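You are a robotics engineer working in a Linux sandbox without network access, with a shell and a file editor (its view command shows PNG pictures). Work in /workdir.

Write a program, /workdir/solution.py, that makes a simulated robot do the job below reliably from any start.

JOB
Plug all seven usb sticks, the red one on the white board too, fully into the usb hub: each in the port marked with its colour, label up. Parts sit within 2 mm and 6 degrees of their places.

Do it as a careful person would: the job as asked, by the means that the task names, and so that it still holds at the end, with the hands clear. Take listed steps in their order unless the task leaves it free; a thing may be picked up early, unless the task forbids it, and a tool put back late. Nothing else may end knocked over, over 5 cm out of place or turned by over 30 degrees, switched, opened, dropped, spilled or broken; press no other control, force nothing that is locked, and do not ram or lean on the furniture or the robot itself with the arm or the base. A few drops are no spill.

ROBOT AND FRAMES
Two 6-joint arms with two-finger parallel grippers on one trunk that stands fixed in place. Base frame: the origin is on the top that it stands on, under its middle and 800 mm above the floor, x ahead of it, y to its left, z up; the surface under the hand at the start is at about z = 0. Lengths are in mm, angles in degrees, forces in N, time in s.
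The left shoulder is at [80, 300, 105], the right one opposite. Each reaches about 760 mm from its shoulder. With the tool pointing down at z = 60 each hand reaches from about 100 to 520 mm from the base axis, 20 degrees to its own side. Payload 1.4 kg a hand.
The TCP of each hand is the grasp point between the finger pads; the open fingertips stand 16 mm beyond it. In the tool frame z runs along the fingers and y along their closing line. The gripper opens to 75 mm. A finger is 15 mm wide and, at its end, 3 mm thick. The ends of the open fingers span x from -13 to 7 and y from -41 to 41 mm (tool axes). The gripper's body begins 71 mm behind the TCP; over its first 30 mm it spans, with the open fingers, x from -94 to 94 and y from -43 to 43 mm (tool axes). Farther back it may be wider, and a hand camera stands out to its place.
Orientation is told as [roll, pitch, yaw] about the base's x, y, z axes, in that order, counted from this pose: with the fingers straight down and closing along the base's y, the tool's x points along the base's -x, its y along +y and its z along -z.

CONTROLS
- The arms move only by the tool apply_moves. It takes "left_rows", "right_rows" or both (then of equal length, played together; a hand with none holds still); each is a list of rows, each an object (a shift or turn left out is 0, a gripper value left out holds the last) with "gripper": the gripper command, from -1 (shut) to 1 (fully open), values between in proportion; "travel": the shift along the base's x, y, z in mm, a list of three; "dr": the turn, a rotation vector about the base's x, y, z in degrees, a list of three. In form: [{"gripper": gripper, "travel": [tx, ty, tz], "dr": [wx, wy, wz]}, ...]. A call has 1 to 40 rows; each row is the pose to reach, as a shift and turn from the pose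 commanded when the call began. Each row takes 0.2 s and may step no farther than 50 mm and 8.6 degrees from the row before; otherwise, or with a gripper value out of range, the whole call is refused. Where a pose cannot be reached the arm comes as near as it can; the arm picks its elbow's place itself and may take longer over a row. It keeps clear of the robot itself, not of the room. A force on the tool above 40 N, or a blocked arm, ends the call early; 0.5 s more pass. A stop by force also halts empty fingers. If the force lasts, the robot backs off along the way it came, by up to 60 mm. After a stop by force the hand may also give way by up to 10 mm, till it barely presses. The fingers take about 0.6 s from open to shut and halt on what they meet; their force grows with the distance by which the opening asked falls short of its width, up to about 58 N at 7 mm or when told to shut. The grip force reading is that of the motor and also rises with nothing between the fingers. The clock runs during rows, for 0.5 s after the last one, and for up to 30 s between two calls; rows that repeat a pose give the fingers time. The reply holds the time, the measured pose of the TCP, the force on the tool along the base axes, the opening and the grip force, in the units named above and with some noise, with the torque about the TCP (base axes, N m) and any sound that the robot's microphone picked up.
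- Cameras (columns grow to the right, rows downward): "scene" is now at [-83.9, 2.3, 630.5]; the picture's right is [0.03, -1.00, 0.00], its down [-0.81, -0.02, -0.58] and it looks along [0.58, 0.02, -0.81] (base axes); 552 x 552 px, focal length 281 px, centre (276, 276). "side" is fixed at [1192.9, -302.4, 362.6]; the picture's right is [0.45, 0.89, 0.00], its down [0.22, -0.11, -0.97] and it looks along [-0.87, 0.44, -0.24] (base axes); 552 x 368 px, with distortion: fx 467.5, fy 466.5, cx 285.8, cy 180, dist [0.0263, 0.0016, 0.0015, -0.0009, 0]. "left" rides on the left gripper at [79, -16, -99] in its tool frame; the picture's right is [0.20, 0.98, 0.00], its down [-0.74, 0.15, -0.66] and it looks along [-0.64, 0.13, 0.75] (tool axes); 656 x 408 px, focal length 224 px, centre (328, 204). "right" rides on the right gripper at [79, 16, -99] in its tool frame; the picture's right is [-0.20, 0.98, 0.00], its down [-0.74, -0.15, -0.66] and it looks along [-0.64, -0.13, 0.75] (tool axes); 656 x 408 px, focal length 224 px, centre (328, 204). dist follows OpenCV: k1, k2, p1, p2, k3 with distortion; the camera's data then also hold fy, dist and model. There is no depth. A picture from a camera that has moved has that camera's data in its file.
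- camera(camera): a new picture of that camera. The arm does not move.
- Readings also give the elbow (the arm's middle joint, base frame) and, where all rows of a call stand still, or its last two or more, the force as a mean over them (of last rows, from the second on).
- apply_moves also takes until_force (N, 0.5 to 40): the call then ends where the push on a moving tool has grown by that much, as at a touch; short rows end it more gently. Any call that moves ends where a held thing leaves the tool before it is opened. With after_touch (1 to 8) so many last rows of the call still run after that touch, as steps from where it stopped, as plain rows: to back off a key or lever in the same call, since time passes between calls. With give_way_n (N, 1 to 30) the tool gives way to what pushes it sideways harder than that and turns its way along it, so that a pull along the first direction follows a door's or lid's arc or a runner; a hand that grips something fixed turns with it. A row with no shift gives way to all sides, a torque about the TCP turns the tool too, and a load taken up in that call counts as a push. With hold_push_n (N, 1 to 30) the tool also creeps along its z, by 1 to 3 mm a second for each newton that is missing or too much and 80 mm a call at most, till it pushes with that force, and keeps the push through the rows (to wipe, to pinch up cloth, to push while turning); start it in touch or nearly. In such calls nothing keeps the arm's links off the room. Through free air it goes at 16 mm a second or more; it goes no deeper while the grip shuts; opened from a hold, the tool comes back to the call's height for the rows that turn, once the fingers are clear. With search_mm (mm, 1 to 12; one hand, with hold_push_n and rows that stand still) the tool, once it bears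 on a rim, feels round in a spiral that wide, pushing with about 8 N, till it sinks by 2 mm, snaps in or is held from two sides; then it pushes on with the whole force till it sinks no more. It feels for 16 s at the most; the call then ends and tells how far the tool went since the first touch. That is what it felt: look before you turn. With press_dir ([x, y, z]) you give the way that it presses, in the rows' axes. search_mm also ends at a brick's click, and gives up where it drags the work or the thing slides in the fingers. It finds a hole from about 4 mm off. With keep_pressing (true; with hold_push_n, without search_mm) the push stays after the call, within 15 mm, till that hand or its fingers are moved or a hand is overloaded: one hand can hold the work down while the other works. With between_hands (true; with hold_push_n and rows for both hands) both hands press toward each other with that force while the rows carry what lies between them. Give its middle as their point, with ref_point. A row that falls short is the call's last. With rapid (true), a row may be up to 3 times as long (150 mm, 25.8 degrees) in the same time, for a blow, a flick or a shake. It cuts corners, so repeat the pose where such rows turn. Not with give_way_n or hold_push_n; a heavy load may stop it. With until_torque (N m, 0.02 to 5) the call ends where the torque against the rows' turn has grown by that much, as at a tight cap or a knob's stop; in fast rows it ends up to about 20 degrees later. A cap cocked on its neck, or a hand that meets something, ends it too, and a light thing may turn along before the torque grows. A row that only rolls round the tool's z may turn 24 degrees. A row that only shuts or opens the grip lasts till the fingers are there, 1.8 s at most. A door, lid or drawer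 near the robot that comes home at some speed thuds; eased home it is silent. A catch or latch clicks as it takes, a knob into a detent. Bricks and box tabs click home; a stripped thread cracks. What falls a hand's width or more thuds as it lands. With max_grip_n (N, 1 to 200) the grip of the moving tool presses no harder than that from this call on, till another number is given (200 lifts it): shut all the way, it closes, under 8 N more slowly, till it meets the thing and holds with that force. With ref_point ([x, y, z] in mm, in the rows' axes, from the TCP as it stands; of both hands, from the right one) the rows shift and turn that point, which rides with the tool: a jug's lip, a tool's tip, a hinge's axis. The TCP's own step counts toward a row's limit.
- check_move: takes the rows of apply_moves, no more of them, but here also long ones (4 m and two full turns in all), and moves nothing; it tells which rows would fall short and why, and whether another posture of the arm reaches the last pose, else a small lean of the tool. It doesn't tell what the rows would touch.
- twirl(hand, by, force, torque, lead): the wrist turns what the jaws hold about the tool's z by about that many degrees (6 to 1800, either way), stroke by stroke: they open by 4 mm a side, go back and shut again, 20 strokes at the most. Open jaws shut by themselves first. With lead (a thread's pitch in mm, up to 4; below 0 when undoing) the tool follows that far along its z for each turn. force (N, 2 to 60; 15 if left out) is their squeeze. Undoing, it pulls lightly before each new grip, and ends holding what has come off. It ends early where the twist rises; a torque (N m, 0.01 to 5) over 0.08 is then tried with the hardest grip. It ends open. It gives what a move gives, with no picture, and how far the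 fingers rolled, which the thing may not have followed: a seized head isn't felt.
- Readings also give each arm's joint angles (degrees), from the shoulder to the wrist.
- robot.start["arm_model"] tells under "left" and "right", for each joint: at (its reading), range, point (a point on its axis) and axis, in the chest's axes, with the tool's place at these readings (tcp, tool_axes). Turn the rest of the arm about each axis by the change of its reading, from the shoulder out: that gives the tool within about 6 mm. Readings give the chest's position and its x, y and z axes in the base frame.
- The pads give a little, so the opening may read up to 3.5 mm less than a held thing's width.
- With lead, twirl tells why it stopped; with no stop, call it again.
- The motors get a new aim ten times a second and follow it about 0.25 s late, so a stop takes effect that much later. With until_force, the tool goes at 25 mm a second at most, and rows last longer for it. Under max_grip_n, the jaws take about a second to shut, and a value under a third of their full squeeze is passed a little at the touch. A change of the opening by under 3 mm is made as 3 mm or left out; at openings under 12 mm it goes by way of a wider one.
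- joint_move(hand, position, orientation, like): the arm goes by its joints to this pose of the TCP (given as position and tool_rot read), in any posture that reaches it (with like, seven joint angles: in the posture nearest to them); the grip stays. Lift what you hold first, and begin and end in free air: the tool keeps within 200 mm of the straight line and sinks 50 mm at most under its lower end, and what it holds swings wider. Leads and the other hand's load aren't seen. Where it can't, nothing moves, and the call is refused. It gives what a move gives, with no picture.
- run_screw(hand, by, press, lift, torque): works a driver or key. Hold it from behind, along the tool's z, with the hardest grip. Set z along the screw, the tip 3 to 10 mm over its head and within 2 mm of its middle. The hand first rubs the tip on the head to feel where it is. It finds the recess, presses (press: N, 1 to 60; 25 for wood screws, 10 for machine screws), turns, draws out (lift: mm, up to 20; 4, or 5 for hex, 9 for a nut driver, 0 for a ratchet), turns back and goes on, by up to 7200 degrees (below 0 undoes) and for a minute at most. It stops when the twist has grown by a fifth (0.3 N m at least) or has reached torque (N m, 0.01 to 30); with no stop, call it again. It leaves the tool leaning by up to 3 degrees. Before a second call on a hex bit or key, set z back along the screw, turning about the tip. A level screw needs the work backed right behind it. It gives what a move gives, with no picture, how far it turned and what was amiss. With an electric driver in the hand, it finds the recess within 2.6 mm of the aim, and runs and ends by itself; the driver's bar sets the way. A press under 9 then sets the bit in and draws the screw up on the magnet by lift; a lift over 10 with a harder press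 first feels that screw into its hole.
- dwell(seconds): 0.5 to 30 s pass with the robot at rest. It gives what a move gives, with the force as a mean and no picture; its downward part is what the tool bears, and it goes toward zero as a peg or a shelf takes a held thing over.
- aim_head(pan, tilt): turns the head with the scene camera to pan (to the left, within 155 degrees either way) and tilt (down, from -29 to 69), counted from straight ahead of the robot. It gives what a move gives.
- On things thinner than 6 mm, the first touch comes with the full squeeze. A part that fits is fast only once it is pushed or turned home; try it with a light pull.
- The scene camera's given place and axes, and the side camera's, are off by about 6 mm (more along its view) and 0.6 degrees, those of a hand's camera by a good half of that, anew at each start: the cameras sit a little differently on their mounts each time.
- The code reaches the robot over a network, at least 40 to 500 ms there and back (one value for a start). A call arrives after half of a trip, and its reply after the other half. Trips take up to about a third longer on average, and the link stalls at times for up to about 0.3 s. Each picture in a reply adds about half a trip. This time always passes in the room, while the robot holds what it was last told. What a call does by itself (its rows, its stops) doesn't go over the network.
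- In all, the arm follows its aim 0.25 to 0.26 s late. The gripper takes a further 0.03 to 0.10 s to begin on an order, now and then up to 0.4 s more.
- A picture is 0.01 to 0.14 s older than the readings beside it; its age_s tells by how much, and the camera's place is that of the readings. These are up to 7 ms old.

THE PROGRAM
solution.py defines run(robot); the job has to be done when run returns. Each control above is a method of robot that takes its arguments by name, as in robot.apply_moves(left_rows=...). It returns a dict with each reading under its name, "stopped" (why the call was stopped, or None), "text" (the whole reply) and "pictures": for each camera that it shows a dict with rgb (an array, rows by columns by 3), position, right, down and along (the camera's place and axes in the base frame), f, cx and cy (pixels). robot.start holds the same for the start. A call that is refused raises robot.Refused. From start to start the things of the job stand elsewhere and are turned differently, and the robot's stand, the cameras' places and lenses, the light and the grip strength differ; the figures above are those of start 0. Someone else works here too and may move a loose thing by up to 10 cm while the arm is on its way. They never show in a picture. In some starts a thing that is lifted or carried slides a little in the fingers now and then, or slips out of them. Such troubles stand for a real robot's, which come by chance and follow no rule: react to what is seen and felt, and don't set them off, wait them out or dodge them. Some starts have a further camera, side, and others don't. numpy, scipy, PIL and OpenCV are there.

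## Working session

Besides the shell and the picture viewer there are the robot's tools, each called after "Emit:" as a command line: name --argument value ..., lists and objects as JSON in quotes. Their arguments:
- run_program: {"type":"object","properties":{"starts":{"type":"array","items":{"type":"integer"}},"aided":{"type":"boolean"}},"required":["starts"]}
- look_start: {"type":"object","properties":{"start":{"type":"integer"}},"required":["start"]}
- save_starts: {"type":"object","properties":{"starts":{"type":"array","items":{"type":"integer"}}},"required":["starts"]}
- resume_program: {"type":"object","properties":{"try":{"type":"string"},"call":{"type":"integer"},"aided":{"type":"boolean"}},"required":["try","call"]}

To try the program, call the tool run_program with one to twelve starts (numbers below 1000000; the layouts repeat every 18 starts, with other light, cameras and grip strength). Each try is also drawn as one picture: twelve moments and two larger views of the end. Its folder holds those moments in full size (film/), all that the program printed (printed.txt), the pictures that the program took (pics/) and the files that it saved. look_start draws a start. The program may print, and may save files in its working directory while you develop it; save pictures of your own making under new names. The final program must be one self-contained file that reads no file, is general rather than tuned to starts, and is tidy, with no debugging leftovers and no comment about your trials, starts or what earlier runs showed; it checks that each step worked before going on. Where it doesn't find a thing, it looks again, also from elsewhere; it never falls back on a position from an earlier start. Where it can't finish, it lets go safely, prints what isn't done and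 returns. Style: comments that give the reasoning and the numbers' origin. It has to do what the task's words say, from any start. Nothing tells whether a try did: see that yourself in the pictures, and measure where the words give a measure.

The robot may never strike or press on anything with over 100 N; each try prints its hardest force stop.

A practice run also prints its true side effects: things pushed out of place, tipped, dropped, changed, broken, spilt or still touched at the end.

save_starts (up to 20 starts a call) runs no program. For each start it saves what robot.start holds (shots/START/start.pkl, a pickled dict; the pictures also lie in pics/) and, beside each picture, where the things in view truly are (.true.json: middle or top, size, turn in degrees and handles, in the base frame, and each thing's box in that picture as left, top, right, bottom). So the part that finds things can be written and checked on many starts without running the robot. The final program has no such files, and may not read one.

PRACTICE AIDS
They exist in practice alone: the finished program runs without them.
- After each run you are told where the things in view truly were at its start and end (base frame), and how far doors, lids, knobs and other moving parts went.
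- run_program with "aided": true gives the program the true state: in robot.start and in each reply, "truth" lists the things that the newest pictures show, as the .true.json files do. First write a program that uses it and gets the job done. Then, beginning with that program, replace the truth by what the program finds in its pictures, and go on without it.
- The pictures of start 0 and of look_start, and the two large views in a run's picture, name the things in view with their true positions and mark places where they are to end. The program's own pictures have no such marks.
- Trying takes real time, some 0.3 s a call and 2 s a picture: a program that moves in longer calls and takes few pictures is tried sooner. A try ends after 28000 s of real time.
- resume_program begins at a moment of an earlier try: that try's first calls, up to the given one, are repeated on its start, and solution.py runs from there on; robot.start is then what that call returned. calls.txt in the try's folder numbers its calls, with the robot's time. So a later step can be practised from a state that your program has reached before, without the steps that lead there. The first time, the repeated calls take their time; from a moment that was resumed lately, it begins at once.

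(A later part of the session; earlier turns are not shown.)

```bash
cd /workdir; cat dev/p0.py dev/p5.py
```

```text
"""Plugs seven usb sticks into the ports of their colour.

The arms' readings are several millimetres off, and a port takes a plug from only one. So each arm
first learns its errors from pictures of the hub. Sticks are found by comparing pictures with
drawings of them. A planner picks hand and grip for each, with a stop on the hub's top where one
grip does not serve both ends of the way. At the port the plug is rubbed over the mouth till it
enters, and pushed home; a last picture tells how deep it sits.

Poses are 4 x 4 matrices in the base frame unless told otherwise; units are mm, degrees and N.
"""
import contextlib
import copy
import itertools
import re

import cv2
import numpy as np
from scipy.optimize import least_squares, linear_sum_assignment
from scipy.spatial.transform import Rotation
from scipy.special import ndtr

COLOURS = ("red", "white", "green", "orange", "black", "yellow", "blue")
# Print colours as sRGB, read off the labels and scaled so that white is 1.
TINT = {"red": (0.88, 0.12, 0.12), "white": (1.0, 1.0, 1.0), "green": (0.13, 0.58, 0.22),
        "orange": (0.98, 0.47, 0.11), "black": (0.15, 0.15, 0.16), "yellow": (0.98, 0.77, 0.12),
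        "blue": (0.13, 0.29, 0.77)}

# Hub frame: on the table under the middle port, x into the hub, z up. All sizes come from
# a bundle adjustment of hand camera pictures.
PORT_PITCH = 46.0
PORT_Z = 23.0
HUB_SIZE = (51.0, 320.0, 46.0)

# Stick frame: middle of the body's front face, x toward the plug, z toward the label.
BODY_LENGTH = 43.5
BODY_HALF_WIDTH = 9.35
BODY_HALF_HEIGHT = 4.0
PLUG_LENGTH = 13.5
PLUG_HALF_WIDTH = 5.95
PLUG_HALF_HEIGHT = 1.9
LABEL_X = -17.4
EDGE_RISE = 2 * (BODY_HALF_WIDTH - BODY_HALF_HEIGHT)  # how much taller a stick is on its edge
STICK_MIDDLE = (PLUG_LENGTH - BODY_LENGTH) / 2

# One finger in the tool frame as (x, distance outward from its pad, z), measured in the hands'
# own pictures. It is a thin blade that widens toward -x like a wedge.
TIP = np.array([2.0, 0.0, 14.3])
BLADE = np.array([(7, 0, 14.3), (7, 2.3, 14.3), (-3.5, 0, 14.3), (-3.5, 2.4, 14.3),
                  (6, 0, -12), (6, 8.2, -12), (-28.5, 0, -12), (-28.5, 3, -12)])
SHANK = np.array([*BLADE[4:], (10, 23, -55), (10, 23, -78), (10, 0, -78), (-50, 0, -38), (-50, 12, -50),
                  (-75, 0, -78)])


# ---------------------------------------------------------------------------- planning

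PUSH = 18.0  # N; these plugs are home at about 14
ON_HUB = HUB_SIZE[2] + 4.25  # height of the middle of a stick that lies on the hub
# Things in the way are blocks: a frame, three half sizes and a radius by which the outline is widened.
TABLE = frame((0, 0, -100)), (2000, 2000, 100), 0
# The trunk's foot, clamp and post as the hand cameras show them, with 5 mm to spare.
TRUNK = [(frame(), (0, 0, height), radius) for radius, height in ((65, 45), (52, 80), (30, 600))]
# The plates that the arms stand on.
PLATES = [(frame((60, y, 0)), (36, 100, 21), 0) for y in (300, -300)]
STICK_AXIS = np.array([(x, 0, 0) for x in (-BODY_LENGTH, STICK_MIDDLE, PLUG_LENGTH)])


def hand_points(opening):
    """Points along the edges of both fingers and of the gripper's body, and on the camera."""
    roots = np.array([(10, 0, -55), (10, 23, -55), (-50, 0, -38), (-50, 12, -38)])
    fronts = np.array([(-92, 0, -47), (-92, 23, -47)])
    edges = [np.linspace(a, b, 8).reshape(-1, 3)
             for a, b in ((BLADE[:4], BLADE[4:]), (BLADE[4:], roots), (roots[2:], fronts))]
    body = [(-94, y, z) for y in (-43, -14, 14, 43) for z in (-71, -101)]
    return np.vstack([*fingers(np.vstack(edges), opening), body, (94, -25, -85), (94, 0, -85), (94, 25, -85)])


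def clearance(poses, points, blocks):
    """How far the points of a body keep from some blocks, for a stack of its poses."""
    def distance(beyond):
        return np.linalg.norm(np.maximum(beyond, 0), axis=-1) + np.minimum(beyond.max(-1), 0)

    least = np.full(poses.shape[:-2], np.inf)
    for T, half, radius in blocks:
        beyond = np.abs(carry_each(inv(T) @ poses, points)) - half
        outline = distance(beyond[..., :2]) - radius
        least = np.minimum(least, distance(np.stack([outline, beyond[..., 2]], -1)).min(-1))
    return least


def stick_block(S):
    return S @ frame((STICK_MIDDLE, 0, 0)), ((BODY_LENGTH + PLUG_LENGTH) / 2, BODY_HALF_WIDTH, BODY_HALF_HEIGHT), 0


def above_table(S):
    """Far from the hub an arm's heights can be 10 mm off, but no stick lies below the table."""
    return raised(S, max(0, BODY_HALF_HEIGHT - S[2, 3]))


def place_name(S):
    return tuple(np.round(np.r_[middle_of(S)[:2], heading(S)] / 15))


class Grip:
    """A way to hold a stick; pose is the tool's pose in the stick's frame.

    At turn 0 the fingers' wedges point toward the plug, at 180 toward the tail, and at 90 either
    way the fingers close on the stick's ends. A rolled grip pinches two opposite long edges of
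    the body, which friction holds up to about 45 degrees. It lets the wrist stand aside where
    a port lies close in front of the arm's foot. Where even the fingers have no room there, they
    hold the stick some mm farther ahead, and may then get it only part way in. A stick that lies
    close to an arm's foot is taken by whichever end is farther from it.

    A grip's use is to carry, only to push on a stick that is in its port, or to turn one over.
    """

    def __init__(self, turn, pitch, roll=0, ahead=0, use="carry"):
        self.roll, self.endwise, self.use = roll, abs(turn) == 90, use
        self.part_way = roll != 0 and ahead > 0 and pitch > -20
        self.opening, self.release = (75, 70) if self.endwise else (30, 27) if roll else (40, 28)
        self.widths = (50, 60) if self.endwise else (16, 23)
        # At turn 0 the hold is just so far back that the wedges stay off the hub's upper edge.
        x = STICK_MIDDLE if self.endwise else -17 if turn else np.clip(-34 - pitch / 2 - abs(roll) / 5, -37, -31)
        # The fingertips' rounded ends touch the ground 1.5 mm before their outlines would.
        depth = 2 + 0.13 * abs(roll) - 1.5 * (use == "push") if roll else BODY_HALF_HEIGHT - 1.25
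        tool = tool_frame((0, 0, 0), 0, pitch, turn)
        pad = carry(tool, TIP - (pitch / 10, 0, 0))
        tool[:3, 3] = x + ahead - pad[0], -pad[1], -depth - carry(tool, BLADE)[:, 2].min()
        self.pose = frame(roll=roll) @ tool
        # A stroke stands a flat stick on its long side. The hand can swing no farther without
        # meeting the hub with its wedges at one end or the table with its camera at the other.
        self.stroke = on_edge(frame(), 84 * np.sign(turn))
        self.cost = (abs(pitch + 8) / 80 + abs(roll) / 40 + max(0, abs(roll) - 32) / 10 * (use == "carry")
                     + abs(ahead) / 20 + 0.6 * self.endwise)
        self.name = (turn, pitch, roll) + (ahead,) * bool(ahead)  # DEV

    def at_port(self, port, depth, y=0, z=0):
        """The pose to bring the stick to, for its plug's tip at a point of a port's frame.

        The first 5 mm of a port have play. Till then a steeply rolled hand also swings the stick's
        tail aside and up, which gains as much room for the camera as 8 more degrees of roll would.
        Where the tail would come down on an arm's foot, it is swung the more the farther out it is.
        """
        tight = self.roll != 0 and clearance(on_axis(port, -8), STICK_AXIS, PLATES) < 10
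        share = np.clip((10 - depth) / 5, 0, 1) * (tight or abs(self.roll) > 28)
        swing = 6 * share + 2 * max(0, -depth) * tight
        return port @ frame((depth, y, z), 0, 4 * share, swing * np.sign(self.roll)) @ inv(PLUG_TIP)


class Poke:
    """The shut fingertips set on a stick's top at x, to drag it. In the planning it stands for a grip.

    Leaning fingers may reach some mm beyond the stick's axis: if they miss its top, they then hook it.
    """

    opening = release = roll = 0

    def __init__(self, x, turn, roll, pitch, beyond=0):
        self.pose = frame(yaw=turn) @ tool_frame((0, 0, 0), roll, pitch)
        onward = beyond * self.pose[:2, 2] / np.linalg.norm(self.pose[:2, 2])
        self.pose[:2, 3] = (x, 0) + onward - carry(self.pose, TIP - (pitch / 10, 0, 0))[:2]
        self.pose[2, 3] = BODY_HALF_HEIGHT - carry(self.pose, fingers(BLADE, 0))[..., 2].min()
        self.cost = (abs(roll) + abs(pitch + 8)) / 80 + abs(x + 20) / 40
        self.name = ("poke", x, turn, roll, pitch)  # DEV


GRIPS = ([Grip(turn, pitch) for turn in (0, 180, 90, -90) for pitch in (18, 6, -8, -18, -28, -36, -42)]
         + [Grip(turn, pitch, 0, ahead) for turn, ahead in ((0, 15), (0, 29), (180, 9), (180, -16))
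            for pitch in (27, 18, 6, -8)]
         + [Grip(0, pitch, side * roll) for side in (1, -1) for roll in (16, 24) for pitch in (-14, -7, 0, 6)]
         + [Grip(0, pitch, 24, ahead) for pitch, ahead in ((-21, 8), (-14, 8), (-14, 11))]
         # Steep grips roll to the left, where the lower finger can pass the hub's end.
         + [Grip(0, pitch, 31) for pitch in (-14, -7, 0)]
         + [Grip(0, pitch, roll, -1) for roll in (-31, -33.5, -36, -38.5, -41, -44) for pitch in (0, 3, 6)]
         + [Grip(0, pitch, roll, -4, "push") for roll in (-31, -36, -41, -46) for pitch in (0, 4)]
         + [Grip(turn, 28, use="turn") for turn in (90, -90)])
POKES = [Poke(x, turn, *lean) for x in (-36, -20, -4) for turn in range(0, 360, 30)
         for lean in ((0, -8), (0, 18), (0, -35), (25, 0), (-25, 0), (45, 0), (-45, 0))]
# The grips reach 640 mm from an arm's axis. Lying on its side, the shut hand clears the ground up to 745 mm.
GRIP_REACH = 640.0
FAR_POKES = [Poke(-20, turn, roll, 0, 7) for turn in range(0, 360, 15) for roll in (45, -45, 54, -54, 62, -62)]


class Planner:
    """Finds the cheapest series of carries that takes a stick to its port.

    No one grip serves for every stick, and neither arm reaches everywhere, so a stick may be
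    put down on the hub's top, a place known to be clear, and taken again another way. Costs
    count in carries; a row of them holds one for each hand and grip.
    """

    def __init__(self, hub):
        self.hub = hub
        self.ways = [(hand, grip) for hand in hub.hands for grip in GRIPS]
        self.doubts, self.reachable = {}, set()
        self.hub_block = hub.pose @ frame((HUB_SIZE[0] / 2, 0, 0)), (HUB_SIZE[0] / 2, HUB_SIZE[1] / 2, HUB_SIZE[2]), 0
        ys = np.arange(-135, 136, 30)
        # The stick's weight acts about 19 mm behind its front face.
        flat = [frame((HUB_SIZE[0] / 2, y, ON_HUB), yaw=yaw) @ frame((19, 0, 0))
                for y in ys for yaw in range(0, 360, 30)]
        # For a rolled grip the tail lies aslant over the front edge, so that one finger can pass below it.
        edge = [frame((0, y - 10 * np.sign(yaw), ON_HUB), yaw=yaw) @ frame((27, 0, 0))
                for y in ys for yaw in (-55, -45, 45)]
        self.places = hub.pose @ np.array(flat + edge)
        self.costs = self.reach_costs(self.places) + self.room_costs(self.places, [])
        self.costs[len(flat):] += np.tile((0.3, 0.15, 0.15), len(ys))[:, None]
        self.costs[len(flat):] += self.only(lambda grip: grip.use != "turn")

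    def only(self, test):
        """A row of costs that rules out the grips which fail a test."""
        return np.array([0 if test(grip) else np.inf for _, grip in self.ways])

    def reach_costs(self, sticks, grips=GRIPS):
        """Rows of costs for being near the limits of an arm."""
        tools, rows = sticks[:, None] @ np.array([grip.pose for grip in grips]), []
        for hand in self.hub.hands:
            q, miss = hand.joints_for(tools)
            slack = np.minimum(q - hand.chain.low, hand.chain.high - q)
            camera = (tools @ hand.mount)[..., :2, 3]
            cost = (np.maximum(0, 1 - slack / 12) ** 2).sum(-1) + [grip.cost for grip in grips]
            # The camera must keep about 100 mm from the arm's foot and 60 from the trunk.
            for centre, room in ((hand.chain.foot, 135), ((0, 0), 95)):
                cost += np.maximum(0, room - np.linalg.norm(camera - centre, axis=-1)) / 60
            cost += np.maximum(0, -hand.outward * tools[..., 1, 3]) / 250
            # The robot judges by its readings whether the arm clears the trunk's post, and they can be 20 mm off.
            joints = hand.chain.forward(q + hand.bend(q))[1][..., 2:, :2]
            from_post = np.linalg.norm(np.linspace(joints[..., :-1, :], joints[..., 1:, :], 9), axis=-1).min((0, -1))
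            rows.append(np.where((miss < 0.5) & (from_post > 68), cost + np.maximum(0, 100 - from_post) / 40, np.inf))
        return np.hstack(rows)

    def room_costs(self, sticks, others, grips=GRIPS, ported=False):
        """Rows of costs for coming near the table, the trunk, the hub and other sticks."""
        blocks, rooms = [TABLE, *TRUNK, *PLATES, self.hub_block, *map(stick_block, others)], []
        for grip in grips:
            # Level fingertips are meant to touch what the stick lies on, so they count as lifted a little.
            tools = raised(sticks @ grip.pose, 0 if ported or grip.roll else 5)
            openings = (20, grip.release) if ported else (grip.opening,)
            rooms.append(clearance(tools, np.vstack([hand_points(opening) for opening in openings]), blocks))
        room = np.stack(rooms, -1)
        return np.tile(np.where(room > 0, np.maximum(0, 1 - room / 4.5) * 0.7, np.inf), 2)

    def sight_costs(self, S, grips=GRIPS):
        """The row of costs for the hub hiding a stick from the camera of a hand that comes down to it."""
        cameras = np.array([(back(S @ grip.pose, 50) @ hand.mount)[:3, 3] for hand in self.hub.hands for grip in grips])
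        T, half, _ = self.hub_block
        lines = carry(inv(T), np.linspace(carry(S, STICK_AXIS)[:, None], cameras, 25))
        return 1.5 * (np.abs(lines) < half).all(-1).any(0).mean(0)

    def stroke_costs(self, sticks, others):
        """Rows of costs for the far end of the stroke, in the grips that turn a stick over."""
        rows = np.zeros((len(sticks), len(self.ways)))
        # Fingers that shut across the hub's top would grip the hub instead of the stick.
        across = (sticks[:, 2, 3] > 35) & (np.abs(sticks[:, :3, 0] @ self.hub.pose[:3, 0]) > 0.6)
        for k, grip in enumerate(GRIPS):
            if grip.use == "turn":
                ends = sticks @ grip.stroke
                rows[:, k::len(GRIPS)] = self.reach_costs(ends, [grip]) + self.room_costs(ends, others, [grip])
                rows[across, k::len(GRIPS)] = np.inf
        return rows

    def source(self, S, others):
        """The name of the place where a stick lies, and its row of costs."""
        for k, place in enumerate(self.places):
            if np.linalg.norm(middle_of(place) - middle_of(S)) < 6 and abs(wrap(heading(place) - heading(S))) < 8:
                return k, self.costs[k]
        level = above_table(S)
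        row = (self.reach_costs(S[None]) + self.room_costs(level[None], others))[0] + self.sight_costs(level)
        # Wide open fingers may meet something unknown; rolled ones would meet what the stick lies on.
        return place_name(S), row + [np.inf if grip.roll else 2.0 * grip.endwise for _, grip in self.ways]

    def port_costs(self, seat, others, again=False):
        """The row of costs at a port. A first push may end with the fingers on the hub, if the stick is half in."""
        home, half = self.room_costs(np.array([seat, on_axis(seat, 6.5)]), others, ported=True)
        row = self.reach_costs(seat[None])[0] + (3 * home if again else np.minimum(home, half + 0.7))
        return row + self.only(lambda grip: not grip.endwise and grip.pose[0, 0] < 0)

    def way_to_port(self, colour, others, depth):
        """The best hand and grip for a stick that is part way in its port."""
        seat = self.hub.pose @ self.hub.port(colour)
        row = self.port_costs(seat, others, True) + self.doubt_costs((colour, "again"), self.ways)
        for way in np.argsort(row)[:np.isfinite(row).sum()]:
            hand, grip = self.ways[way]
            if self.in_reach(hand, grip, [on_axis(seat, depth - 1), on_axis(seat, PLUG_LENGTH + 3)], PUSH):
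                return hand, grip
        raise Trouble("no hand gets to the port")

    def doubt(self, place, hand, grip, cost=1.5):
        """Makes a way of holding less likely to be chosen again at a place."""
        self.doubts[place, hand, grip] = self.doubts.get((place, hand, grip), 0) + cost

    def doubt_costs(self, place, ways):
        return np.array([self.doubts.get((place, *way), 0) for way in ways])

    def plan(self, S, goal, others, ready=None):
        """The first carry as (hand, grip, from where, to where, pose there), or None if there is no way.

        The goal is the colour of a port, or "over" for a stick that has to be turned over. The other
        places are named as in source. The carry ready, for which a hand is already over the stick,
        is preferred.
        """
        start, first = self.source(S, others)
        names, poses = [*range(len(self.places)), start, goal], [*self.places, S, S]
        rows = np.vstack([self.costs, first, self.only(lambda grip: grip.use == "turn")])
        if goal == "over":
            rows[:-1] += self.stroke_costs(np.array(poses[:-1]), others) + self.only(lambda grip: grip.use != "push")
        else:
            poses[-1] = self.hub.pose @ self.hub.port(goal)
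            rows[-1] = self.port_costs(poses[-1], others)
            rows += self.only(lambda grip: grip.use == "carry")
        rows[-2] -= [0.4 * (way == ready) for way in self.ways]
        for other in others:
            if other[2, 3] > 35:
                rows[:-2][np.linalg.norm(self.places[:, :3, 3] - other[:3, 3], axis=1) < 110] = np.inf
        while True:
            carries = self.cheapest(rows + [self.doubt_costs(name, self.ways) for name in names])
            if carries is None:
                return None
            # The robot's own check has the last word; the port is the likeliest to fail it.
            stops = [(node, way) for way, *nodes in carries for node in nodes if names[node] != "over"][::-1]
            for node, way in stops:
                if (names[node], way) not in self.reachable:
                    if not (self.can_plug if names[node] == goal else self.can_take)(*self.ways[way], poses[node]):
                        note("   blocked", names[node], self.ways[way][0].side, self.ways[way][1].name, quiet=True)  # DEV
                        self.doubt(names[node], *self.ways[way], np.inf)
                        break
                    self.reachable.add((names[node], way))
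            else:
                note("  plan", [(self.ways[w][0].side, self.ways[w][1].name, names[b] if b == len(names) - 1 else show(inv(self.hub.pose) @ poses[b])[[1, 5]].round().tolist()) for w, a, b in carries], quiet=True)  # DEV
                way, _, end = carries[0]
                return (*self.ways[way], start, names[end], poses[end])

    @staticmethod
    def cheapest(rows):
        """The carries (way, from, to) that lead from the last row but one to the last, five at most."""
        total, steps = np.full(len(rows), np.inf), []
        total[-2] = 0
        for _ in range(5):
            taken = total[:, None] + rows + 1
            brought = taken.min(0) + rows
            total = brought.min(1)
            steps.append((taken.argmin(0), brought.argmin(1), total[-1]))
            total[-2:] = np.inf
        count = int(np.argmin([cost for _, _, cost in steps]))
        if not np.isfinite(steps[count][2]):
            return None
        carries, end = [], len(rows) - 1
        for origins, ways, _ in steps[count::-1]:
            carries.insert(0, (ways[end], origins[ways[end]], end))
            end = carries[0][1]
        return carries

    def plan_drag(self, S, others, ready, label_side=None):
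        """A drag under the fingertips, told like a carry but with its shift for the pose, or None.

        A flat stick is dragged 60 mm toward open ground within reach. One that stands on its edge is
        pulled over, if there is room then away from its label_side, so that the label comes up.
        """
        standing, level, start = label_side is not None, above_table(S), place_name(S)
        shifts = np.array([(S @ frame(yaw=yaw))[:3, 0] for yaw in range(0, 360, 30)]) * (25 if standing else 60)
        strokes = np.array([[frame(share * shift) @ level for share in (0, 0.5, 1)] for shift in shifts])
        # No grip gets within some 85 mm of an arm's axis, and pins stand behind the hub.
        shunned = [*((frame((*hand.chain.foot, 0)), (0, 0, 100), 85) for hand in self.hub.hands),
                   (self.hub.pose @ frame((130, 0, 0)), (40, HUB_SIZE[1] / 2, 20), 0)]
        room = np.minimum(60, clearance(strokes, STICK_AXIS, [*TRUNK, *PLATES, self.hub_block, *shunned,
                                                             *map(stick_block, others)]))
        middles = carry_each(strokes, STICK_AXIS)[..., 1, :2]
        spare = GRIP_REACH - np.min([np.linalg.norm(middles - hand.chain.foot, axis=-1) for hand in self.hub.hands], 0)
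        room, pokes = np.minimum(room, spare), FAR_POKES if spare[0, 0] < 50 else POKES
        useful = np.abs(shifts @ S[:3, 1]) > 20 if standing else room[:, 2] > room[:, 0] + 10
        useful &= room.min(1) > min(room[0, 0], 12) - 2
        if not useful.any():
            return None
        shifts, strokes = shifts[useful], raised(strokes[useful], EDGE_RISE * standing)
        worth = 1.5 * (shifts @ label_side > 0) if standing else -room[useful, 2] / 20
        poses, ways = strokes.reshape(-1, 4, 4), [(hand, poke) for hand in self.hub.hands for poke in pokes]
        rows = self.reach_costs(poses, pokes) + self.room_costs(poses, others, pokes)
        rows = rows.reshape(len(shifts), 3, -1).max(1)
        rows += (worth[:, None] + self.sight_costs(level, pokes) + self.doubt_costs(start, ways)
                 - [0.4 * (way == ready) for way in ways])
        for way in np.argsort(rows.min(0))[:min(40, np.isfinite(rows.min(0)).sum())]:
            k = rows[:, way].argmin()
            if self.in_reach(*ways[way], strokes[k][::-1]):
                note("  drag", ways[way][0].side, ways[way][1].name, shifts[k].round(), room[useful][k].round(), quiet=True)  # DEV
                return (*ways[way], start, "aside", shifts[k])
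            note("   blocked", "drag", ways[way][0].side, ways[way][1].name, quiet=True)  # DEV
            self.doubt(start, *ways[way], np.inf)
        return None

    def can_take(self, hand, grip, S):
        spots = [S @ frame((x, y, 0)) for x, y in ((-3, 0), (0, 3), (0, -3), (3, 0))]
        return (self.in_reach(hand, grip, spots)
                and (grip.use != "turn" or self.in_reach(hand, grip, spots @ grip.stroke)))

    def can_plug(self, hand, grip, port):
        spots = (-7, 0), (-1, 4), (-1, -4), (PLUG_LENGTH + 3, 0)
        return self.in_reach(hand, grip, [grip.at_port(port, *spot) for spot in spots], PUSH)

    def in_reach(self, hand, grip, sticks, push=0):
        """Whether the robot gets a stick to these poses, and can then push it on or else draw the hand back."""
        tools = np.array(sticks) @ grip.pose
        path = hand.joints_for(tools)[0]
        if push:
            path = np.vstack([path, path[-1] + hand.lead(path[-1], sticks[-1][:3, 3], push * sticks[-1][:3, 0])])
        else:
            path = np.vstack([path, hand.line(back(tools[-1], 70), start=path[-1])])
        # The other arm may be what is in the way.
        return (hand.route(tools[0], path) is not None
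                or hand.partner.park() and hand.route(tools[0], path) is not None)
```

```bash
cd /workdir; cat dev/p6.py | sed -n 1,330p
```

```text
# ---------------------------------------------------------------------------- the job

# Where a hand looks out over its half of the table: bearing, radius and turn as in Hand.at_station.
LOOKOUTS = ((10, 400, 10), (0, 260, -100), (-20, 300, 10), (-40, 260, -90), (-60, 300, 10))
# A plug slides in freely for 5 mm and resists from there on. In a picture, one that is home shows
# 12.3 mm deep, give or take 0.4, and one that is 2 mm short shows 10.3.
SEATED = 11.2
UP = np.array([0.0, 0.0, 1.0])


class Lost(Trouble):
    """A stick is not where it was thought to be."""


class Moved(Trouble):
    """A stick was moved while the hand came down to it."""


def report(colour, trouble):
    print(f"The {colour} stick needs another go: {trouble}")


def lying(S):
    return stick_at(middle_of(S), heading(S))


def recognise(view, S, kind, turn, least):
    """The pose of a stick that lies at the height of S, within 13 pixels and turn degrees of it, or None."""
    guesses = [inv(view.pose) @ stick_at(middle_of(S), heading(S) + k * turn) for k in (-1, 0, 1)]
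    score, T = max((match_stick(view, T, kind, 13, True) for T in guesses), key=lambda match: match[0])
    fit = fit_stick(view, T, kind, at_known_distance(T, (5, 5, 5, 0.7, 0.7, 4))) if score > least else None
    keep("inspect", view, colour=kind, S=S, fit=fit)  # DEV
    note("  inspect", kind, round(score, 2), fit and (round(fit[2], 2), offset(inv(S) @ view.pose @ fit[0]).round(1)), quiet=True)  # DEV
    if fit is None:
        return None
    found = lying(view.pose @ fit[0])
    return along_sight(found, view.pose[:3, 3], UP, S[2, 3] - found[2, 3])


def overexposed(view, T):
    """Whether most of the top of the stick at T is as bright as the camera can tell."""
    top = [(x, y, BODY_HALF_HEIGHT) for x in range(-36, -3, 4) for y in (-6, 0, 6)]
    uv = view.project(T, top).astype(np.float32)
    return np.median(cv2.remap(view.rgb, uv[None], None, cv2.INTER_NEAREST).mean(-1)) > 249


def confirm(view, S, kind, score):
    """The exact pose of something that looks like a stick by the given score, or None if it is none."""
    fit = fit_stick(view, inv(view.pose) @ S, kind, within((8, 8, 1 if S[2, 3] > 35 else 4, 1, 1, 6)))
    note("  spot", kind, round(score, 2), middle_of(S).round(), round(heading(S)), fit and (round(fit[1], 2), round(fit[2], 2), colour_of(view, fit[0], kind), round(match_stick(view, fit[0], kind, 2, True)[0], 2)), quiet=True)  # DEV
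    if fit is None or colour_of(view, fit[0], kind) != kind:
        return None
    close = match_stick(view, fit[0], kind, 2, True)[0]
    if kind.startswith("white"):
        # Shadows and the hub's labels can look like this stick, but they lack its dark marks.
        sure = fit[1] > 0.35 and close > 0.5 and (kind == "white" or fit[1] < 1.5 and fit[2] < 0.6)
        if kind == "white" and overexposed(view, fit[0]):
            # Glare leaves as little as a tenth of the thin lettering, so the outline has to fit well instead.
            sure = sure or fit[1] > 0.08 and close > 0.3 and fit[2] < 0.55
    elif kind in COLOURS:
        sure = fit[2] < 0.65 and (score > 0.62 or close > 0.7)
    else:
        sure = fit[2] < 0.85 and max(score, close) > 0.62
    return lying(view.pose @ fit[0]) if sure else None


def tip_in(port, S):
    """Where the tip of the plug is in a port's frame."""
    return (inv(port) @ S @ PLUG_TIP)[:3, 3]


def pitched(S, x, pitch):
    """A stick's pose, pitched about the point x of its axis."""
    return S @ frame((x, 0, 0), pitch=pitch) @ frame((-x, 0, 0))


class Job:
    def __init__(self, robot):
        self.robot = robot
        self.hands = [Hand(robot, side) for side in ("left", "right")]
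        self.hands[0].partner, self.hands[1].partner = self.hands[::-1]
        # sticks holds the poses as far as known; depths holds those sticks that were let go in their ports.
        self.sticks, self.depths, self.leads, self.views = {}, {}, {}, []
        # Where a stick got lost from sight on the hub's top, that place counts as taken.
        self.strays = {}
        self.surveys, self.searches = 0, dict.fromkeys(COLOURS, 0)
        # What each stick may look like, the likeliest kind first, and where the label of one on its edge faces.
        self.kinds, self.label_sides = {colour: [colour] for colour in COLOURS}, {}

    def scene(self):
        picture = self.robot.camera(camera="scene")["pictures"]["scene"]
        return View(picture, camera_pose(picture))

    def others(self, colour):
        return [S for name, S in (*self.sticks.items(), *self.strays.items()) if name != colour]

    def doubt_side(self, colour):
        """After a fall or a push, a stick may lie any way up."""
        self.kinds[colour] = [colour + face + stand for stand in ("", ON_EDGE) for face in ("", UNDERSIDE)]
        self.label_sides[colour] = np.zeros(3)

    def goal(self, colour):
        kind = self.kinds[colour][0]
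        return "flat" if ON_EDGE in kind else "over" if UNDERSIDE in kind else colour

    def seated(self, colour):
        return self.depths.get(colour, 0) > SEATED

    def measure_hub(self):
        found = find_hub(self.scene())
        for pan, tilt in ((0, 55), (20, 50), (-20, 50), (0, 68)):
            if found is None:
                for hand in self.hands:
                    hand.park()
                self.robot.aim_head(pan=pan, tilt=tilt)
                found = find_hub(self.scene())
        if found is None:
            raise Trouble("the hub was not found")
        self.hub = HubSurvey(self.hands, *found)
        for hand in self.hands:
            if not (self.hub.calibrate(hand) or self.hub.calibrate(hand)):
                raise Trouble(f"the {hand.side} hand's camera does not make out the hub")
        self.planner = Planner(self.hub)

    # ------------------------------------------------------------------------ finding sticks

    def survey(self):
        """Pictures of the whole table, each time from somewhat different places."""
        shift = (0, 9, -9)[self.surveys % 3]
        self.surveys += 1
        for hand in self.hands:
            hand.park()
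        self.views, self.leads = [self.scene()], {}
        for hand in self.hands:
            for bearing, radius, turn in LOOKOUTS:
                with contextlib.suppress(Trouble):
                    # Nearly shut fingers hide least.
                    hand.travel(hand.at_station(bearing + shift, radius + shift, 135, -5, turn), 20)
                    self.views.append(hand.look())
            hand.park()
        for view in self.views: keep("survey", view)  # DEV

    def plugged_corners(self):
        return [carry(self.sticks[colour], stick_corners(1.5)) for colour in self.depths]

    def past_hub(self, view):
        """A view for things on the table, which the hub and the sticks in it may partly hide."""
        return view.without([self.hub.corners, *self.plugged_corners()], 1)

    def leads_for(self, colour):
        """The places where the survey shows something like this stick, likeliest first."""
        if colour not in self.leads:
            found = []
            for view, kind in itertools.product(self.views, self.kinds[colour]):
                camera, low, likes = view.pose[:3, 3], self.past_hub(view), []
                for x, y in (*itertools.product((130, 370, 610), (-330, -90, 150, 390)), (820, 350)):
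                    # The white board, 13 mm thick, lies far out on the left.
                    centre = np.array([x, y, 17 if x > 500 and y > 0 else 4])
                    # Beyond 5.5 mm a pixel a stick is only a speck.
                    if np.sum((camera - centre) ** 2) / (view.f * camera[2]) < 5.5:
                        likes += find_sticks(low, kind, centre, 125)
                # Later on a stick may also have fallen onto the hub.
                for y in (-85, 85) * (self.surveys > 1):
                    on_top = find_sticks(view, kind, carry(self.hub.pose, (25, y, ON_HUB)), 90)
                    likes += [(score, S) for score, S in on_top if score > 0.66 and self.hub.is_under(S)]
                # Without its label the white stick is like many a patch of light.
                found += [(score - 0.2 * kind.startswith("white "), S) for score, S in likes]
            groups = []
            for score, S in sorted(found, key=lambda entry: -entry[0]):
                group = next((g for g in groups if np.linalg.norm(middle_of(g[1]) - middle_of(S)) < 35), None)
                if group is None:
                    groups.append(group := [0.0, S])
                group[0] += max(0.0, score - 0.4) ** 2
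            groups.sort(key=lambda g: -g[0])
            self.leads[colour] = [S for weight, S in groups[:3] if weight > max(0.03, 0.25 * groups[0][0])]
            note("leads", colour, [(round(w, 2), *middle_of(S)[:2].round().tolist(), round(heading(S))) for w, S in groups[:3]], quiet=True)  # DEV
        return self.leads[colour]

    def search(self, colour):
        """Takes the next place to look for a stick, if there is any even after three more surveys."""
        while not self.leads_for(colour) and self.searches[colour] < 3:
            self.searches[colour] += 1
            if self.searches[colour] > 1:
                self.doubt_side(colour)
            self.survey()
        if self.leads[colour]:
            self.sticks[colour] = self.leads[colour].pop(0)
        return colour in self.sticks

    def spot(self, hand, colour):
        """Finds a stick from 70 mm above where it should be; it may have been moved by 100 mm."""
        view, middle = hand.look(), middle_of(self.sticks[colour])
        keep("spot", view, colour=self.kinds[colour][0], S=self.sticks[colour])  # DEV
        kinds = self.kinds[colour]
        if middle[2] > 35 and (kinds[0] == colour or len(kinds) == 1):
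            # Among the hub's labels only the pattern on a stick's own top is sure to stand out.
            found = recognise(view, self.sticks[colour], kinds[0], 8, 0.48)
            if found is not None:
                del kinds[1:]
                return found
        low = self.past_hub(view)
        likes = [(score, S, kind) for kind in kinds
                 for score, S in (*find_sticks(low, kind, (*middle[:2], middle[2] if middle[2] < 35 else 4), 125),
                                  *find_sticks(view, kind, (*middle[:2], ON_HUB), 125))
                 if score > 0.52 and (S[2, 3] < 35 or self.hub.is_under(S))]
        # The white stick's lettering is a surer sign than its outline. A stick on the table can be taken for
        # one on the hub, so the level counts too.
        likes.sort(key=lambda like: 0.15 * (abs(like[1][2, 3] - middle[2]) > 20) - like[0] - (like[2] == "white"))
        for score, S, kind in likes:
            found = confirm(low if S[2, 3] < 35 else view, S, kind, score)
            if found is not None:
                self.kinds[colour] = [kind] + [other for other in kinds if colour != kind != other]
                if ON_EDGE in kind:
                    # The farther to its side the camera is, the surer it tells the two faces apart.
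                    aside = carry(inv(found), view.pose[:3, 3])[1] * found[:3, 1]
                    self.label_sides[colour] += -aside if UNDERSIDE in kind else aside
                return found
        raise Lost("it is not where it seemed to be")

    def inspect(self, hand, colour):
        """The pose of the stick that lies just below the fingertips, and the camera's place."""
        view, S = hand.look(), self.sticks[colour]
        camera = view.pose[:3, 3]
        if S[2, 3] > 35:
            S = along_sight(S, camera, UP, ON_HUB - S[2, 3])
        else:
            view = self.past_hub(view)
        found = recognise(view, S, self.kinds[colour][0], 4, 0.38)
        if found is None:
            raise Moved("it is no longer under the hand")
        return found, camera

    def see_hub(self, view, S):
        """The hub's pose as it shows behind a stick at S. Between the two, the arm's errors cancel."""
        view = view.without([carry(S, stick_corners(1.5)), *self.plugged_corners()], 2)
        seen = fit_hub(view, inv(view.pose) @ self.hub.pose, self.hub.marks, 16)
        note("    hub", seen and (round(seen[2], 1), (carry(view.pose @ seen[0] @ inv(self.hub.pose), S[:3, 3]) - S[:3, 3]).round(1), turn_of(view.pose @ seen[0] @ inv(self.hub.pose)).round(1)), quiet=True)  # DEV
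        return self.hub.pose if seen is None else view.pose @ seen[0]

    def see_load(self, hand, colour, grip):
        """Checks that the stick is still held and measures how. Returns the view and the hub's pose."""
        # In a rolled grip the fingers come 0.1 mm closer for each degree that the stick rolls on.
        if not (hand.width - 0.65 if grip.roll else grip.widths[0]) < hand.opening < grip.widths[1]:
            raise Trouble("the stick has slipped")
        view, S, kind = hand.look(), hand.pose @ hand.held, self.kinds[colour][0]
        prior = inv(view.pose) @ S
        # The pads keep the stick from rolling, but in a rolled grip it tips by a few degrees as it is lifted.
        fit = fit_stick(view, prior, kind, at_known_distance(prior, (2, 1.5, 2, 0.1, 4 if grip.roll else 1, 1.5)))
        # A stick that slides in the fingers also turns between the pads. That is believed if it fits clearly better.
        guesses = [pitched(prior, grip.pose[0, 3], pitch) for pitch in (0, -12, 12)]
        score, T = max((match_stick(view, T, kind, 12, True) for T in guesses), key=lambda match: match[0])
        slid = None  # DEV
        if score > 0.45 and np.abs(gap(T, prior)).max() > 1.5:
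            slid = fit_stick(view, T, kind, at_known_distance(prior, (5, 2, 5, 0.1, 8, 2)), prior)
            if slid is not None and slid[2] < (0.75 if fit is None else fit[2] - 0.05):
                fit = slid
        keep("load", view, colour=kind, S=S, fit=fit, held=hand.held)  # DEV
        note("  load", colour, round(score, 2), slid and (round(slid[2], 2), fit is slid), fit and (round(fit[2], 2), offset(inv(prior) @ fit[0]).round(1)), quiet=fit is None or fit is not slid)  # DEV
        if fit is not None:
            hand.held = inv(hand.pose) @ view.pose @ fit[0]
        return view, self.see_hub(view, hand.pose @ hand.held)

    def see_depth(self, view, port, colour):
        """How deep a stick is in its port, or None if it is not there."""
        port = inv(view.pose) @ port
        # A plug that is only part way in may hang.
        guesses = [pitched(on_axis(port, depth), PLUG_LENGTH - depth, pitch) for depth in (4, 7, 10, 13)
                   for pitch in ((0,) if depth > 10 else (0, -8, -16))]
        matches = [match_stick(view, T, colour, 2, True) for T in guesses]
        best = int(np.argmax([score for score, _ in matches]))
        fit = fit_stick(view, matches[best][1], colour, within((3, 0.4, 0.3, 1, 1.5, 1)), guesses[best])
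        keep("depth", view, colour=colour, S=view.pose @ guesses[best], fit=fit)  # DEV
        note("  depth", colour, round(matches[best][0], 2), best, fit and (round(fit[2], 2), offset(inv(port) @ fit[0] @ PLUG_TIP).round(1)), quiet=True)  # DEV
        return tip_in(port, fit[0])[0] if fit is not None and matches[best][0] > 0.3 else None

    # ------------------------------------------------------------------------ handling sticks

    def approach(self, colour):
        """Brings a hand over a stick, set for its next carry, and returns that carry."""
        ready = None
        for attempt in range(5):
            guess, goal, others = self.sticks[colour], self.goal(colour), self.others(colour)
            if goal == "flat":
                step = self.planner.plan_drag(guess, others, ready, self.label_sides[colour])
            else:
                step = self.planner.plan(guess, goal, others, ready) or self.planner.plan_drag(guess, others, ready)
            if step is None:
                raise Lost("there is no way to take it to its port")
            hand, grip = step[:2]
            over = back(guess @ grip.pose, 70)
            if (hand, grip) == ready and np.abs(gap(over, hand.pose)).max() < 20:
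                return step
            hand.partner.park()
            try:
                hand.travel(over, grip.opening)
            except Trouble as trouble:  # DEV: except Trouble:
                note("!! approach", colour, hand.side, grip.name, str(trouble)[:80])  # DEV
                self.planner.doubt(step[2], hand, grip)
                continue
            try:
                self.sticks[colour], ready = self.spot(hand, colour), (hand, grip)
            except Lost:
                # A second look at this place will then be taken from another side.
                self.planner.doubt(step[2], hand, grip)
                raise
            # Views from two postures disagree by a few mm, which must not change the plan to and fro.
            if np.abs(gap(self.sticks[colour], guess)).max() < 6 + 3 * attempt and goal == self.goal(colour) != "flat":
                return step
        raise Trouble("it does not stay in one place")

    def feel_ground(self, hand, grip, S):
        """How much higher than thought a stick lies, from touching the ground beside it with some 4 N."""
        for press in (5, 11, 17):
            hand.glide(raised(S @ grip.pose, -press), 6)
            rise = (carry(hand.pose, TIP) - carry(S @ grip.pose, TIP))[2]
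            note("  ground", press, round(rise, 1), "z", round(S[2, 3] + rise, 1), hand.force, quiet=True)  # DEV
            # An arm's heights are 10 mm off at most, so beyond that it has not come down.
            if rise > 15:
                break
            if rise > 2.5 - press:
                hand.follow(hand.line(raised(S @ grip.pose, rise + 3)))
                return rise
        raise Trouble("the fingers find no ground")

    def grasp(self, hand, grip, S, press):
        """Goes down to a stick, press mm beyond touching what it lies on, and shuts gently on it."""
        hand.glide(raised(S @ grip.pose, -press), 8)
        # The fingers centre and straighten the stick; the other errors of the hold remain.
```

```bash
cd /workdir; cat dev/p6.py | sed -n 330,630p
```

```text
        # The fingers centre and straighten the stick; the other errors of the hold remain.
        error = offset(inv(S @ grip.pose) @ hand.pose)
        # A sudden squeeze would twist the stick out of a steeply rolled grip.
        hand.close((5, 13, 20, 27, 36) if abs(grip.roll) > 32 else (5, 15, 200))
        note("  grasp", error.round(1), hand.opening, hand.force, quiet=True)  # DEV
        if not grip.widths[0] < hand.opening < grip.widths[1]:
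            raise Trouble(f"the fingers shut to {hand.opening} mm")
        hand.held, hand.width = inv(grip.pose @ nudge(error * (1, 0, 1, 0, 1, 0))), hand.opening

    def pick_up(self, hand, colour, grip):
        for _ in range(3):
            guess = self.sticks[colour]
            hand.settle(back(guess @ grip.pose, 24))
            S, camera = self.inspect(hand, colour)
            self.sticks[colour] = S
            if np.abs(gap(S, guess)).max() < 5:
                break
        if S[2, 3] < 35:
            S = self.sticks[colour] = along_sight(S, camera, UP, self.feel_ground(hand, grip, S))
        self.grasp(hand, grip, S, 0 if grip.roll else 1)
        del self.kinds[colour][1:]
        self.leads[colour] = []
        self.strays.pop(colour, None)
        hand.follow(hand.line(raised(hand.pose, 15), 6))

    def put_down(self, hand, colour, grip, place):
        hand.travel(raised(place @ inv(hand.held), 20))
        hand.settle(raised(place @ inv(hand.held), 12))
        hub = self.see_load(hand, colour, grip)[1]
        self.set_down(hand, grip, hub @ inv(self.hub.pose) @ place)
        self.sticks[colour] = place

    def turn_over(self, hand, colour, grip):
        """Rolls a stick that is held by its ends onto its long side, and with a second stroke onto its back."""
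        S = self.sticks[colour]
        self.doubt_side(colour)
        for stroke in range(2):
            if stroke:
                hand.travel(back(S @ grip.pose, 24), grip.opening)
                hand.settle(back(S @ grip.pose, 12))
                self.grasp(hand, grip, S, 0)
            end = S @ grip.stroke
            hand.travel(raised(end @ inv(hand.held), 20))
            hand.settle(raised(end @ inv(hand.held), 10))
            self.set_down(hand, grip, raised(end, -1.5))
            keep("turn", hand.look(), colour=colour, S=S)  # DEV

    def drag(self, hand, colour, poke, shift):
        """Pulls a stick along or over, under shut fingertips that press on its top with some 4 N."""
        S = raised(self.sticks[colour], EDGE_RISE * (self.goal(colour) == "flat"))
        hand.settle(raised(S @ poke.pose, 14))
        top = raised(S @ poke.pose, self.feel_ground(hand, poke, S) - 4)
        hand.glide(top, 6)
        self.sticks[colour] = frame(shift) @ self.sticks[colour]
        self.doubt_side(colour)
        hand.creep(hand.line(frame(shift) @ top, 4))
        self.let_go(hand, poke)

    def set_down(self, hand, grip, S):
        hand.glide(raised(S @ inv(hand.held), -1.5), 5)
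        note("  set", gap(S @ inv(hand.held), hand.pose).round(1), hand.force, quiet=True)  # DEV
        self.let_go(hand, grip)

    def let_go(self, hand, grip):
        hand.open(grip.release)
        hand.creep(hand.line(back(hand.true_pose(hand.aim), 24), 6))

    def press(self, hand, grip, port, steps):
        """Leads the held plug's tip through steps of (depth, y, z, push in N, shake) at a port."""
        steps = np.array(steps, float)
        sticks = np.array([grip.at_port(port, *step[:3]) for step in steps])
        q = hand.joints_for(sticks @ inv(hand.held), hand.q)[0]
        hand.creep(q + hand.lead(q, port[:3, 3], steps[:, 3:4] * port[:3, 0]) + steps[:, 4:] * SHAKE)

    def touch_face(self, hand, colour, grip, port, beside):
        """Rests the plug's tip on the hub, half beside the mouth. Returns the port's pose.

        The touch tells the stick's distance from the camera, which the picture alone does not.
        """
        self.press(hand, grip, port, [(depth, beside, 0, push, (-1) ** k) for k, (depth, push) in enumerate(
            ((-4, 0), (-2, 0), (0, 0), (1, 0), (2, 0.5), (2, 1), (2, 1.5), (2, 2), (2, 2)))] + [(2, beside, 0, 2, 0)])
        view, hub = self.see_load(hand, colour, grip)
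        port, S = hub @ self.hub.port(colour), hand.pose @ hand.held
        T = inv(view.pose) @ along_sight(S, view.pose[:3, 3], port[:3, 0], -tip_in(port, S)[0])
        fit = fit_stick(view, T, colour, within((0.15, 1, 2, 0.1, 2 if grip.roll else 1, 1)))
        hand.held = inv(hand.pose) @ view.pose @ (T if fit is None else fit[0])
        note("  touch", colour, tip_in(port, S).round(1), offset(inv(port) @ hand.pose @ hand.held @ PLUG_TIP).round(1), "grip", offset(grip.pose @ hand.held).round(1), hand.force, quiet=True)  # DEV
        return port

    def enter(self, hand, colour, grip):
        """Works the plug into the mouth of its port, and returns the port's pose.

        The mouth takes the plug from about 1 mm off, and friction keeps the arm from being so
        exact. So the tip is rubbed to and fro over the mouth under a push of 2 N.
        """
        port = self.hub.pose @ self.hub.port(colour)
        # The arm has more room on the side away from its foot.
        side = np.sign(port[1, 3] - hand.chain.foot[1])
        hand.travel(raised(grip.at_port(port, -7), 40) @ inv(hand.held))
        port = self.see_load(hand, colour, grip)[1] @ self.hub.port(colour)
        hand.creep(hand.line(grip.at_port(port, -8, 3 * side) @ inv(hand.held), 10))
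        for attempt in range(4):
            hand.settle(grip.at_port(port, -5, 5 * side) @ inv(hand.held), tolerance=1.5)
            port = self.touch_face(hand, colour, grip, port, 5 * side)
            k = np.arange(31 + 15 * attempt)
            across = side * (5 + attempt / 2) * np.cos(k * np.pi / 3)
            upward = (3.5 + attempt / 2) * np.sin(2 * np.pi * k / k[-1])
            rub = [(2, y, z, 1.3 + attempt / 3, 0.7 * (-1) ** i) for i, (y, z) in enumerate(zip(across, upward))]
            self.press(hand, grip, port, rub + [(3, 0, 0, 3, shake) for shake in (1, -1, 1, -1, 0)])
            held, felt = hand.held, tip_in(port, hand.pose @ hand.held)
            seen = tip_in(self.see_load(hand, colour, grip)[1] @ self.hub.port(colour), hand.pose @ hand.held)
            hand.held = held
            note("  swept", colour, felt.round(1), seen.round(1), hand.force, quiet=attempt < 2)  # DEV
            if felt[0] + seen[0] < 2 * 2.3 or np.abs(seen[1:]).max() > 4.5:
                self.press(hand, grip, port, [(depth, 0, 0, 0, (-1) ** depth) for depth in range(1, -7, -1)])
                # A plug that does not come away from the hub is in the mouth after all.
                note("  drawn back", tip_in(port, hand.pose @ held).round(1), quiet=True)  # DEV
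                if felt[0] < 1.5 or tip_in(port, hand.pose @ held)[0] < -2.5:
                    continue
            # Plug and port are now in line, so the plug's place is the best measure of the port's.
            return port @ frame(felt * (0, 1, 1))
        raise Trouble("the plug does not find the port")

    def push_home(self, hand, colour, grip, port, pushes):
        """Pushes the plug in, with one force after the other till it feels home, and lets go."""
        depth = 8 if grip.part_way else PLUG_LENGTH
        for push in pushes:
            # Push and release share a call: an arm that ends a call far behind its aim counts as blocked.
            forces = np.r_[np.linspace(2, push, 10), [push] * 5, np.linspace(push, 0, 12)]
            first = max(5, tip_in(port, hand.pose @ hand.held)[0]) + 2
            try:
                self.press(hand, grip, port, [(min(first + 2 * k, depth), 0, 0, force, (-1) ** k * (force > 0))
                                              for k, force in enumerate(forces)])
            except Trouble as trouble:  # DEV: except Trouble:
                note("   !! push", trouble)  # DEV
                stop = tip_in(port, hand.pose @ hand.held)[0]
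                self.press(hand, grip, port, [(stop, 0, 0, 0, shake) for shake in (1, -1, 0)])
            felt = tip_in(port, hand.pose @ hand.held)[0]
            note("  pushed", colour, push, tip_in(port, hand.pose @ hand.held).round(1), hand.force, quiet=True)  # DEV
            # Once the push is off, the motors tell 10 to 12 mm for a plug that is home.
            if felt > 9.7:
                break
        if felt < 5:
            raise Trouble("the plug does not go in far enough to stay")
        self.depths[colour], self.sticks[colour] = 5, self.hub.pose @ self.hub.port(colour)
        self.let_go(hand, grip)

    def check_port(self, hand, colour):
        """Looks how deep a stick that was let go sits in its port. Returns the port's pose as seen."""
        view = hand.look()
        port = self.see_hub(view, self.sticks[colour]) @ self.hub.port(colour)
        depth = self.see_depth(view, port, colour)
        note(colour, "in", depth and round(depth, 1), hand.side, quiet=(depth or 0) > SEATED)  # DEV
        if depth is None:
            del self.depths[colour]
            self.doubt_side(colour)
            self.sticks[colour] = raised(on_axis(self.sticks[colour], -15), 4 - PORT_Z)
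        else:
            self.depths[colour] = depth
        return port

    def push_again(self, colour):
        """Takes hold of a stick that is only part way in its port, and pushes it home."""
        port = self.hub.pose @ self.hub.port(colour)
        hand, grip = self.planner.way_to_port(colour, self.others(colour), self.depths[colour])
        hand.partner.park()
        hand.travel(back(on_axis(port, self.depths[colour]) @ grip.pose, 45), grip.release)
        hand.settle(back(on_axis(port, self.depths[colour]) @ grip.pose, 24))
        port = self.check_port(hand, colour)
        if colour in self.depths and not self.seated(colour):
            try:
                self.grasp(hand, grip, on_axis(port, self.depths[colour]), 1)
                self.push_home(hand, colour, grip, port, (PUSH + 2,))
            except Trouble:
                self.let_go(hand, grip)
            self.planner.doubt((colour, "again"), hand, grip, 0.3)
            self.check_port(hand, colour)

    def recover(self, hand, colour, grip):
        """After trouble: a stick that is still held goes back where it was taken from."""
        if colour in self.depths or hand.held is None:
            self.let_go(hand, grip)
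            return
        if hand.opening < 5:
            # It fell out on the way, so most likely it lies below the hand.
            self.sticks[colour] = stick_at((*hand.pose[:2, 3], 4), heading(hand.pose @ hand.held))
            self.doubt_side(colour)
            self.let_go(hand, grip)
            with contextlib.suppress(Lost):
                self.sticks[colour] = self.spot(hand, colour)
            return
        port, place = self.hub.pose @ self.hub.port(colour), self.sticks[colour]
        if np.linalg.norm(tip_in(port, hand.pose @ hand.held)) < 15:
            self.press(hand, grip, port, [(-8, 0, 0, force, 0) for force in (0, -1.5, -3, -1.5, 0)])
        hand.travel(raised(place @ inv(hand.held), 15))
        # The trouble may have shifted it in the fingers.
        with contextlib.suppress(Trouble):
            self.see_load(hand, colour, grip)
        self.doubt_side(colour)
        self.set_down(hand, grip, place)

    def empty_hands(self):
        """A stick that can be brought nowhere is lowered till it touches something, and let go."""
        for hand in self.hands:
            if hand.held is not None:
                with contextlib.suppress(Trouble):
                    hand.follow(hand.line(raised(hand.pose, 12 - hand.pose[2, 3]), 10), until_force=8)
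                hand.open(40)

    def carry_on(self, colour):
        """One carry of a stick toward its port."""
        hand, grip, start, place, pose = self.approach(colour)
        note(colour, hand.side, grip.name, "to", place, quiet=True)  # DEV
        try:
            if place == "aside":
                self.drag(hand, colour, grip, pose)
                return
            self.pick_up(hand, colour, grip)
            if place == colour:
                port = self.enter(hand, colour, grip)
                self.push_home(hand, colour, grip, port, (PUSH / 2,) if grip.part_way else (PUSH, PUSH + 2))
                self.check_port(hand, colour)
            elif place == "over":
                self.turn_over(hand, colour, grip)
            else:
                self.put_down(hand, colour, grip, pose)
        except Trouble as trouble:
            note("!!", colour, hand.side, grip.name, place, str(trouble)[:110])  # DEV
            report(colour, trouble)
            if not isinstance(trouble, Moved):
                self.planner.doubt(start if hand.held is None else place, hand, grip, 0.6)
            self.recover(hand, colour, grip)

    def plug(self, colour):
        """Takes one step after the other till the stick is seen to be home. Without trouble, three are enough."""
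        for _ in range(12):
            if self.seated(colour):
                return
            try:
                if colour in self.depths:
                    self.push_again(colour)
                elif colour in self.sticks or self.search(colour):
                    self.carry_on(colour)
                else:
                    return
            except Lost as trouble:
                note("!! lost", colour, trouble)  # DEV
                report(colour, trouble)
                S = self.sticks.pop(colour, frame())
                if S[2, 3] > 35 and colour not in self.strays:
                    self.strays[colour] = self.sticks[colour] = S
                    self.doubt_side(colour)
            except Trouble as trouble:
                note("!! trouble", colour, str(trouble)[:110])  # DEV
                report(colour, trouble)
                self.empty_hands()

    def run(self):
        self.measure_hub()
        self.survey()
        for colour in COLOURS:
            if self.leads_for(colour):
                self.sticks[colour] = self.leads[colour].pop(0)

        def under_ports(colour):
            x, y, _ = carry(inv(self.hub.pose), middle_of(self.sticks.get(colour, frame((1000, 0, 0)))))
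            return -120 < x < 0 and abs(y) < HUB_SIZE[1] / 2 + 40

        # Sticks that lie in front of the hub go first, before plugged ones stand out over them.
        for colour in sorted(self.hub.order, key=under_ports, reverse=True):
            self.plug(colour)
        # What is left gets a second turn, now that the others are out of its way.
        self.planner.doubts.clear()
        for colour in self.hub.order:
            self.plug(colour)


def run(robot):
    robot = Recorder(robot)  # DEV
    job = Job(robot)
    try:
        job.run()
    except Trouble as trouble:
        print("Stopped:", trouble)
    except BaseException:  # DEV
        robot.save(); raise  # DEV
    job.empty_hands()
    for hand in job.hands:
        with contextlib.suppress(Trouble):
            hand.park()
    missing = [colour for colour in COLOURS if not job.seated(colour)]
    print("Not plugged in: " + ", ".join(missing) if missing else "All seven sticks are plugged in.")
    print({c[:2]: round(float(d), 1) for c, d in job.depths.items()})  # DEV
    robot.save()  # DEV
```

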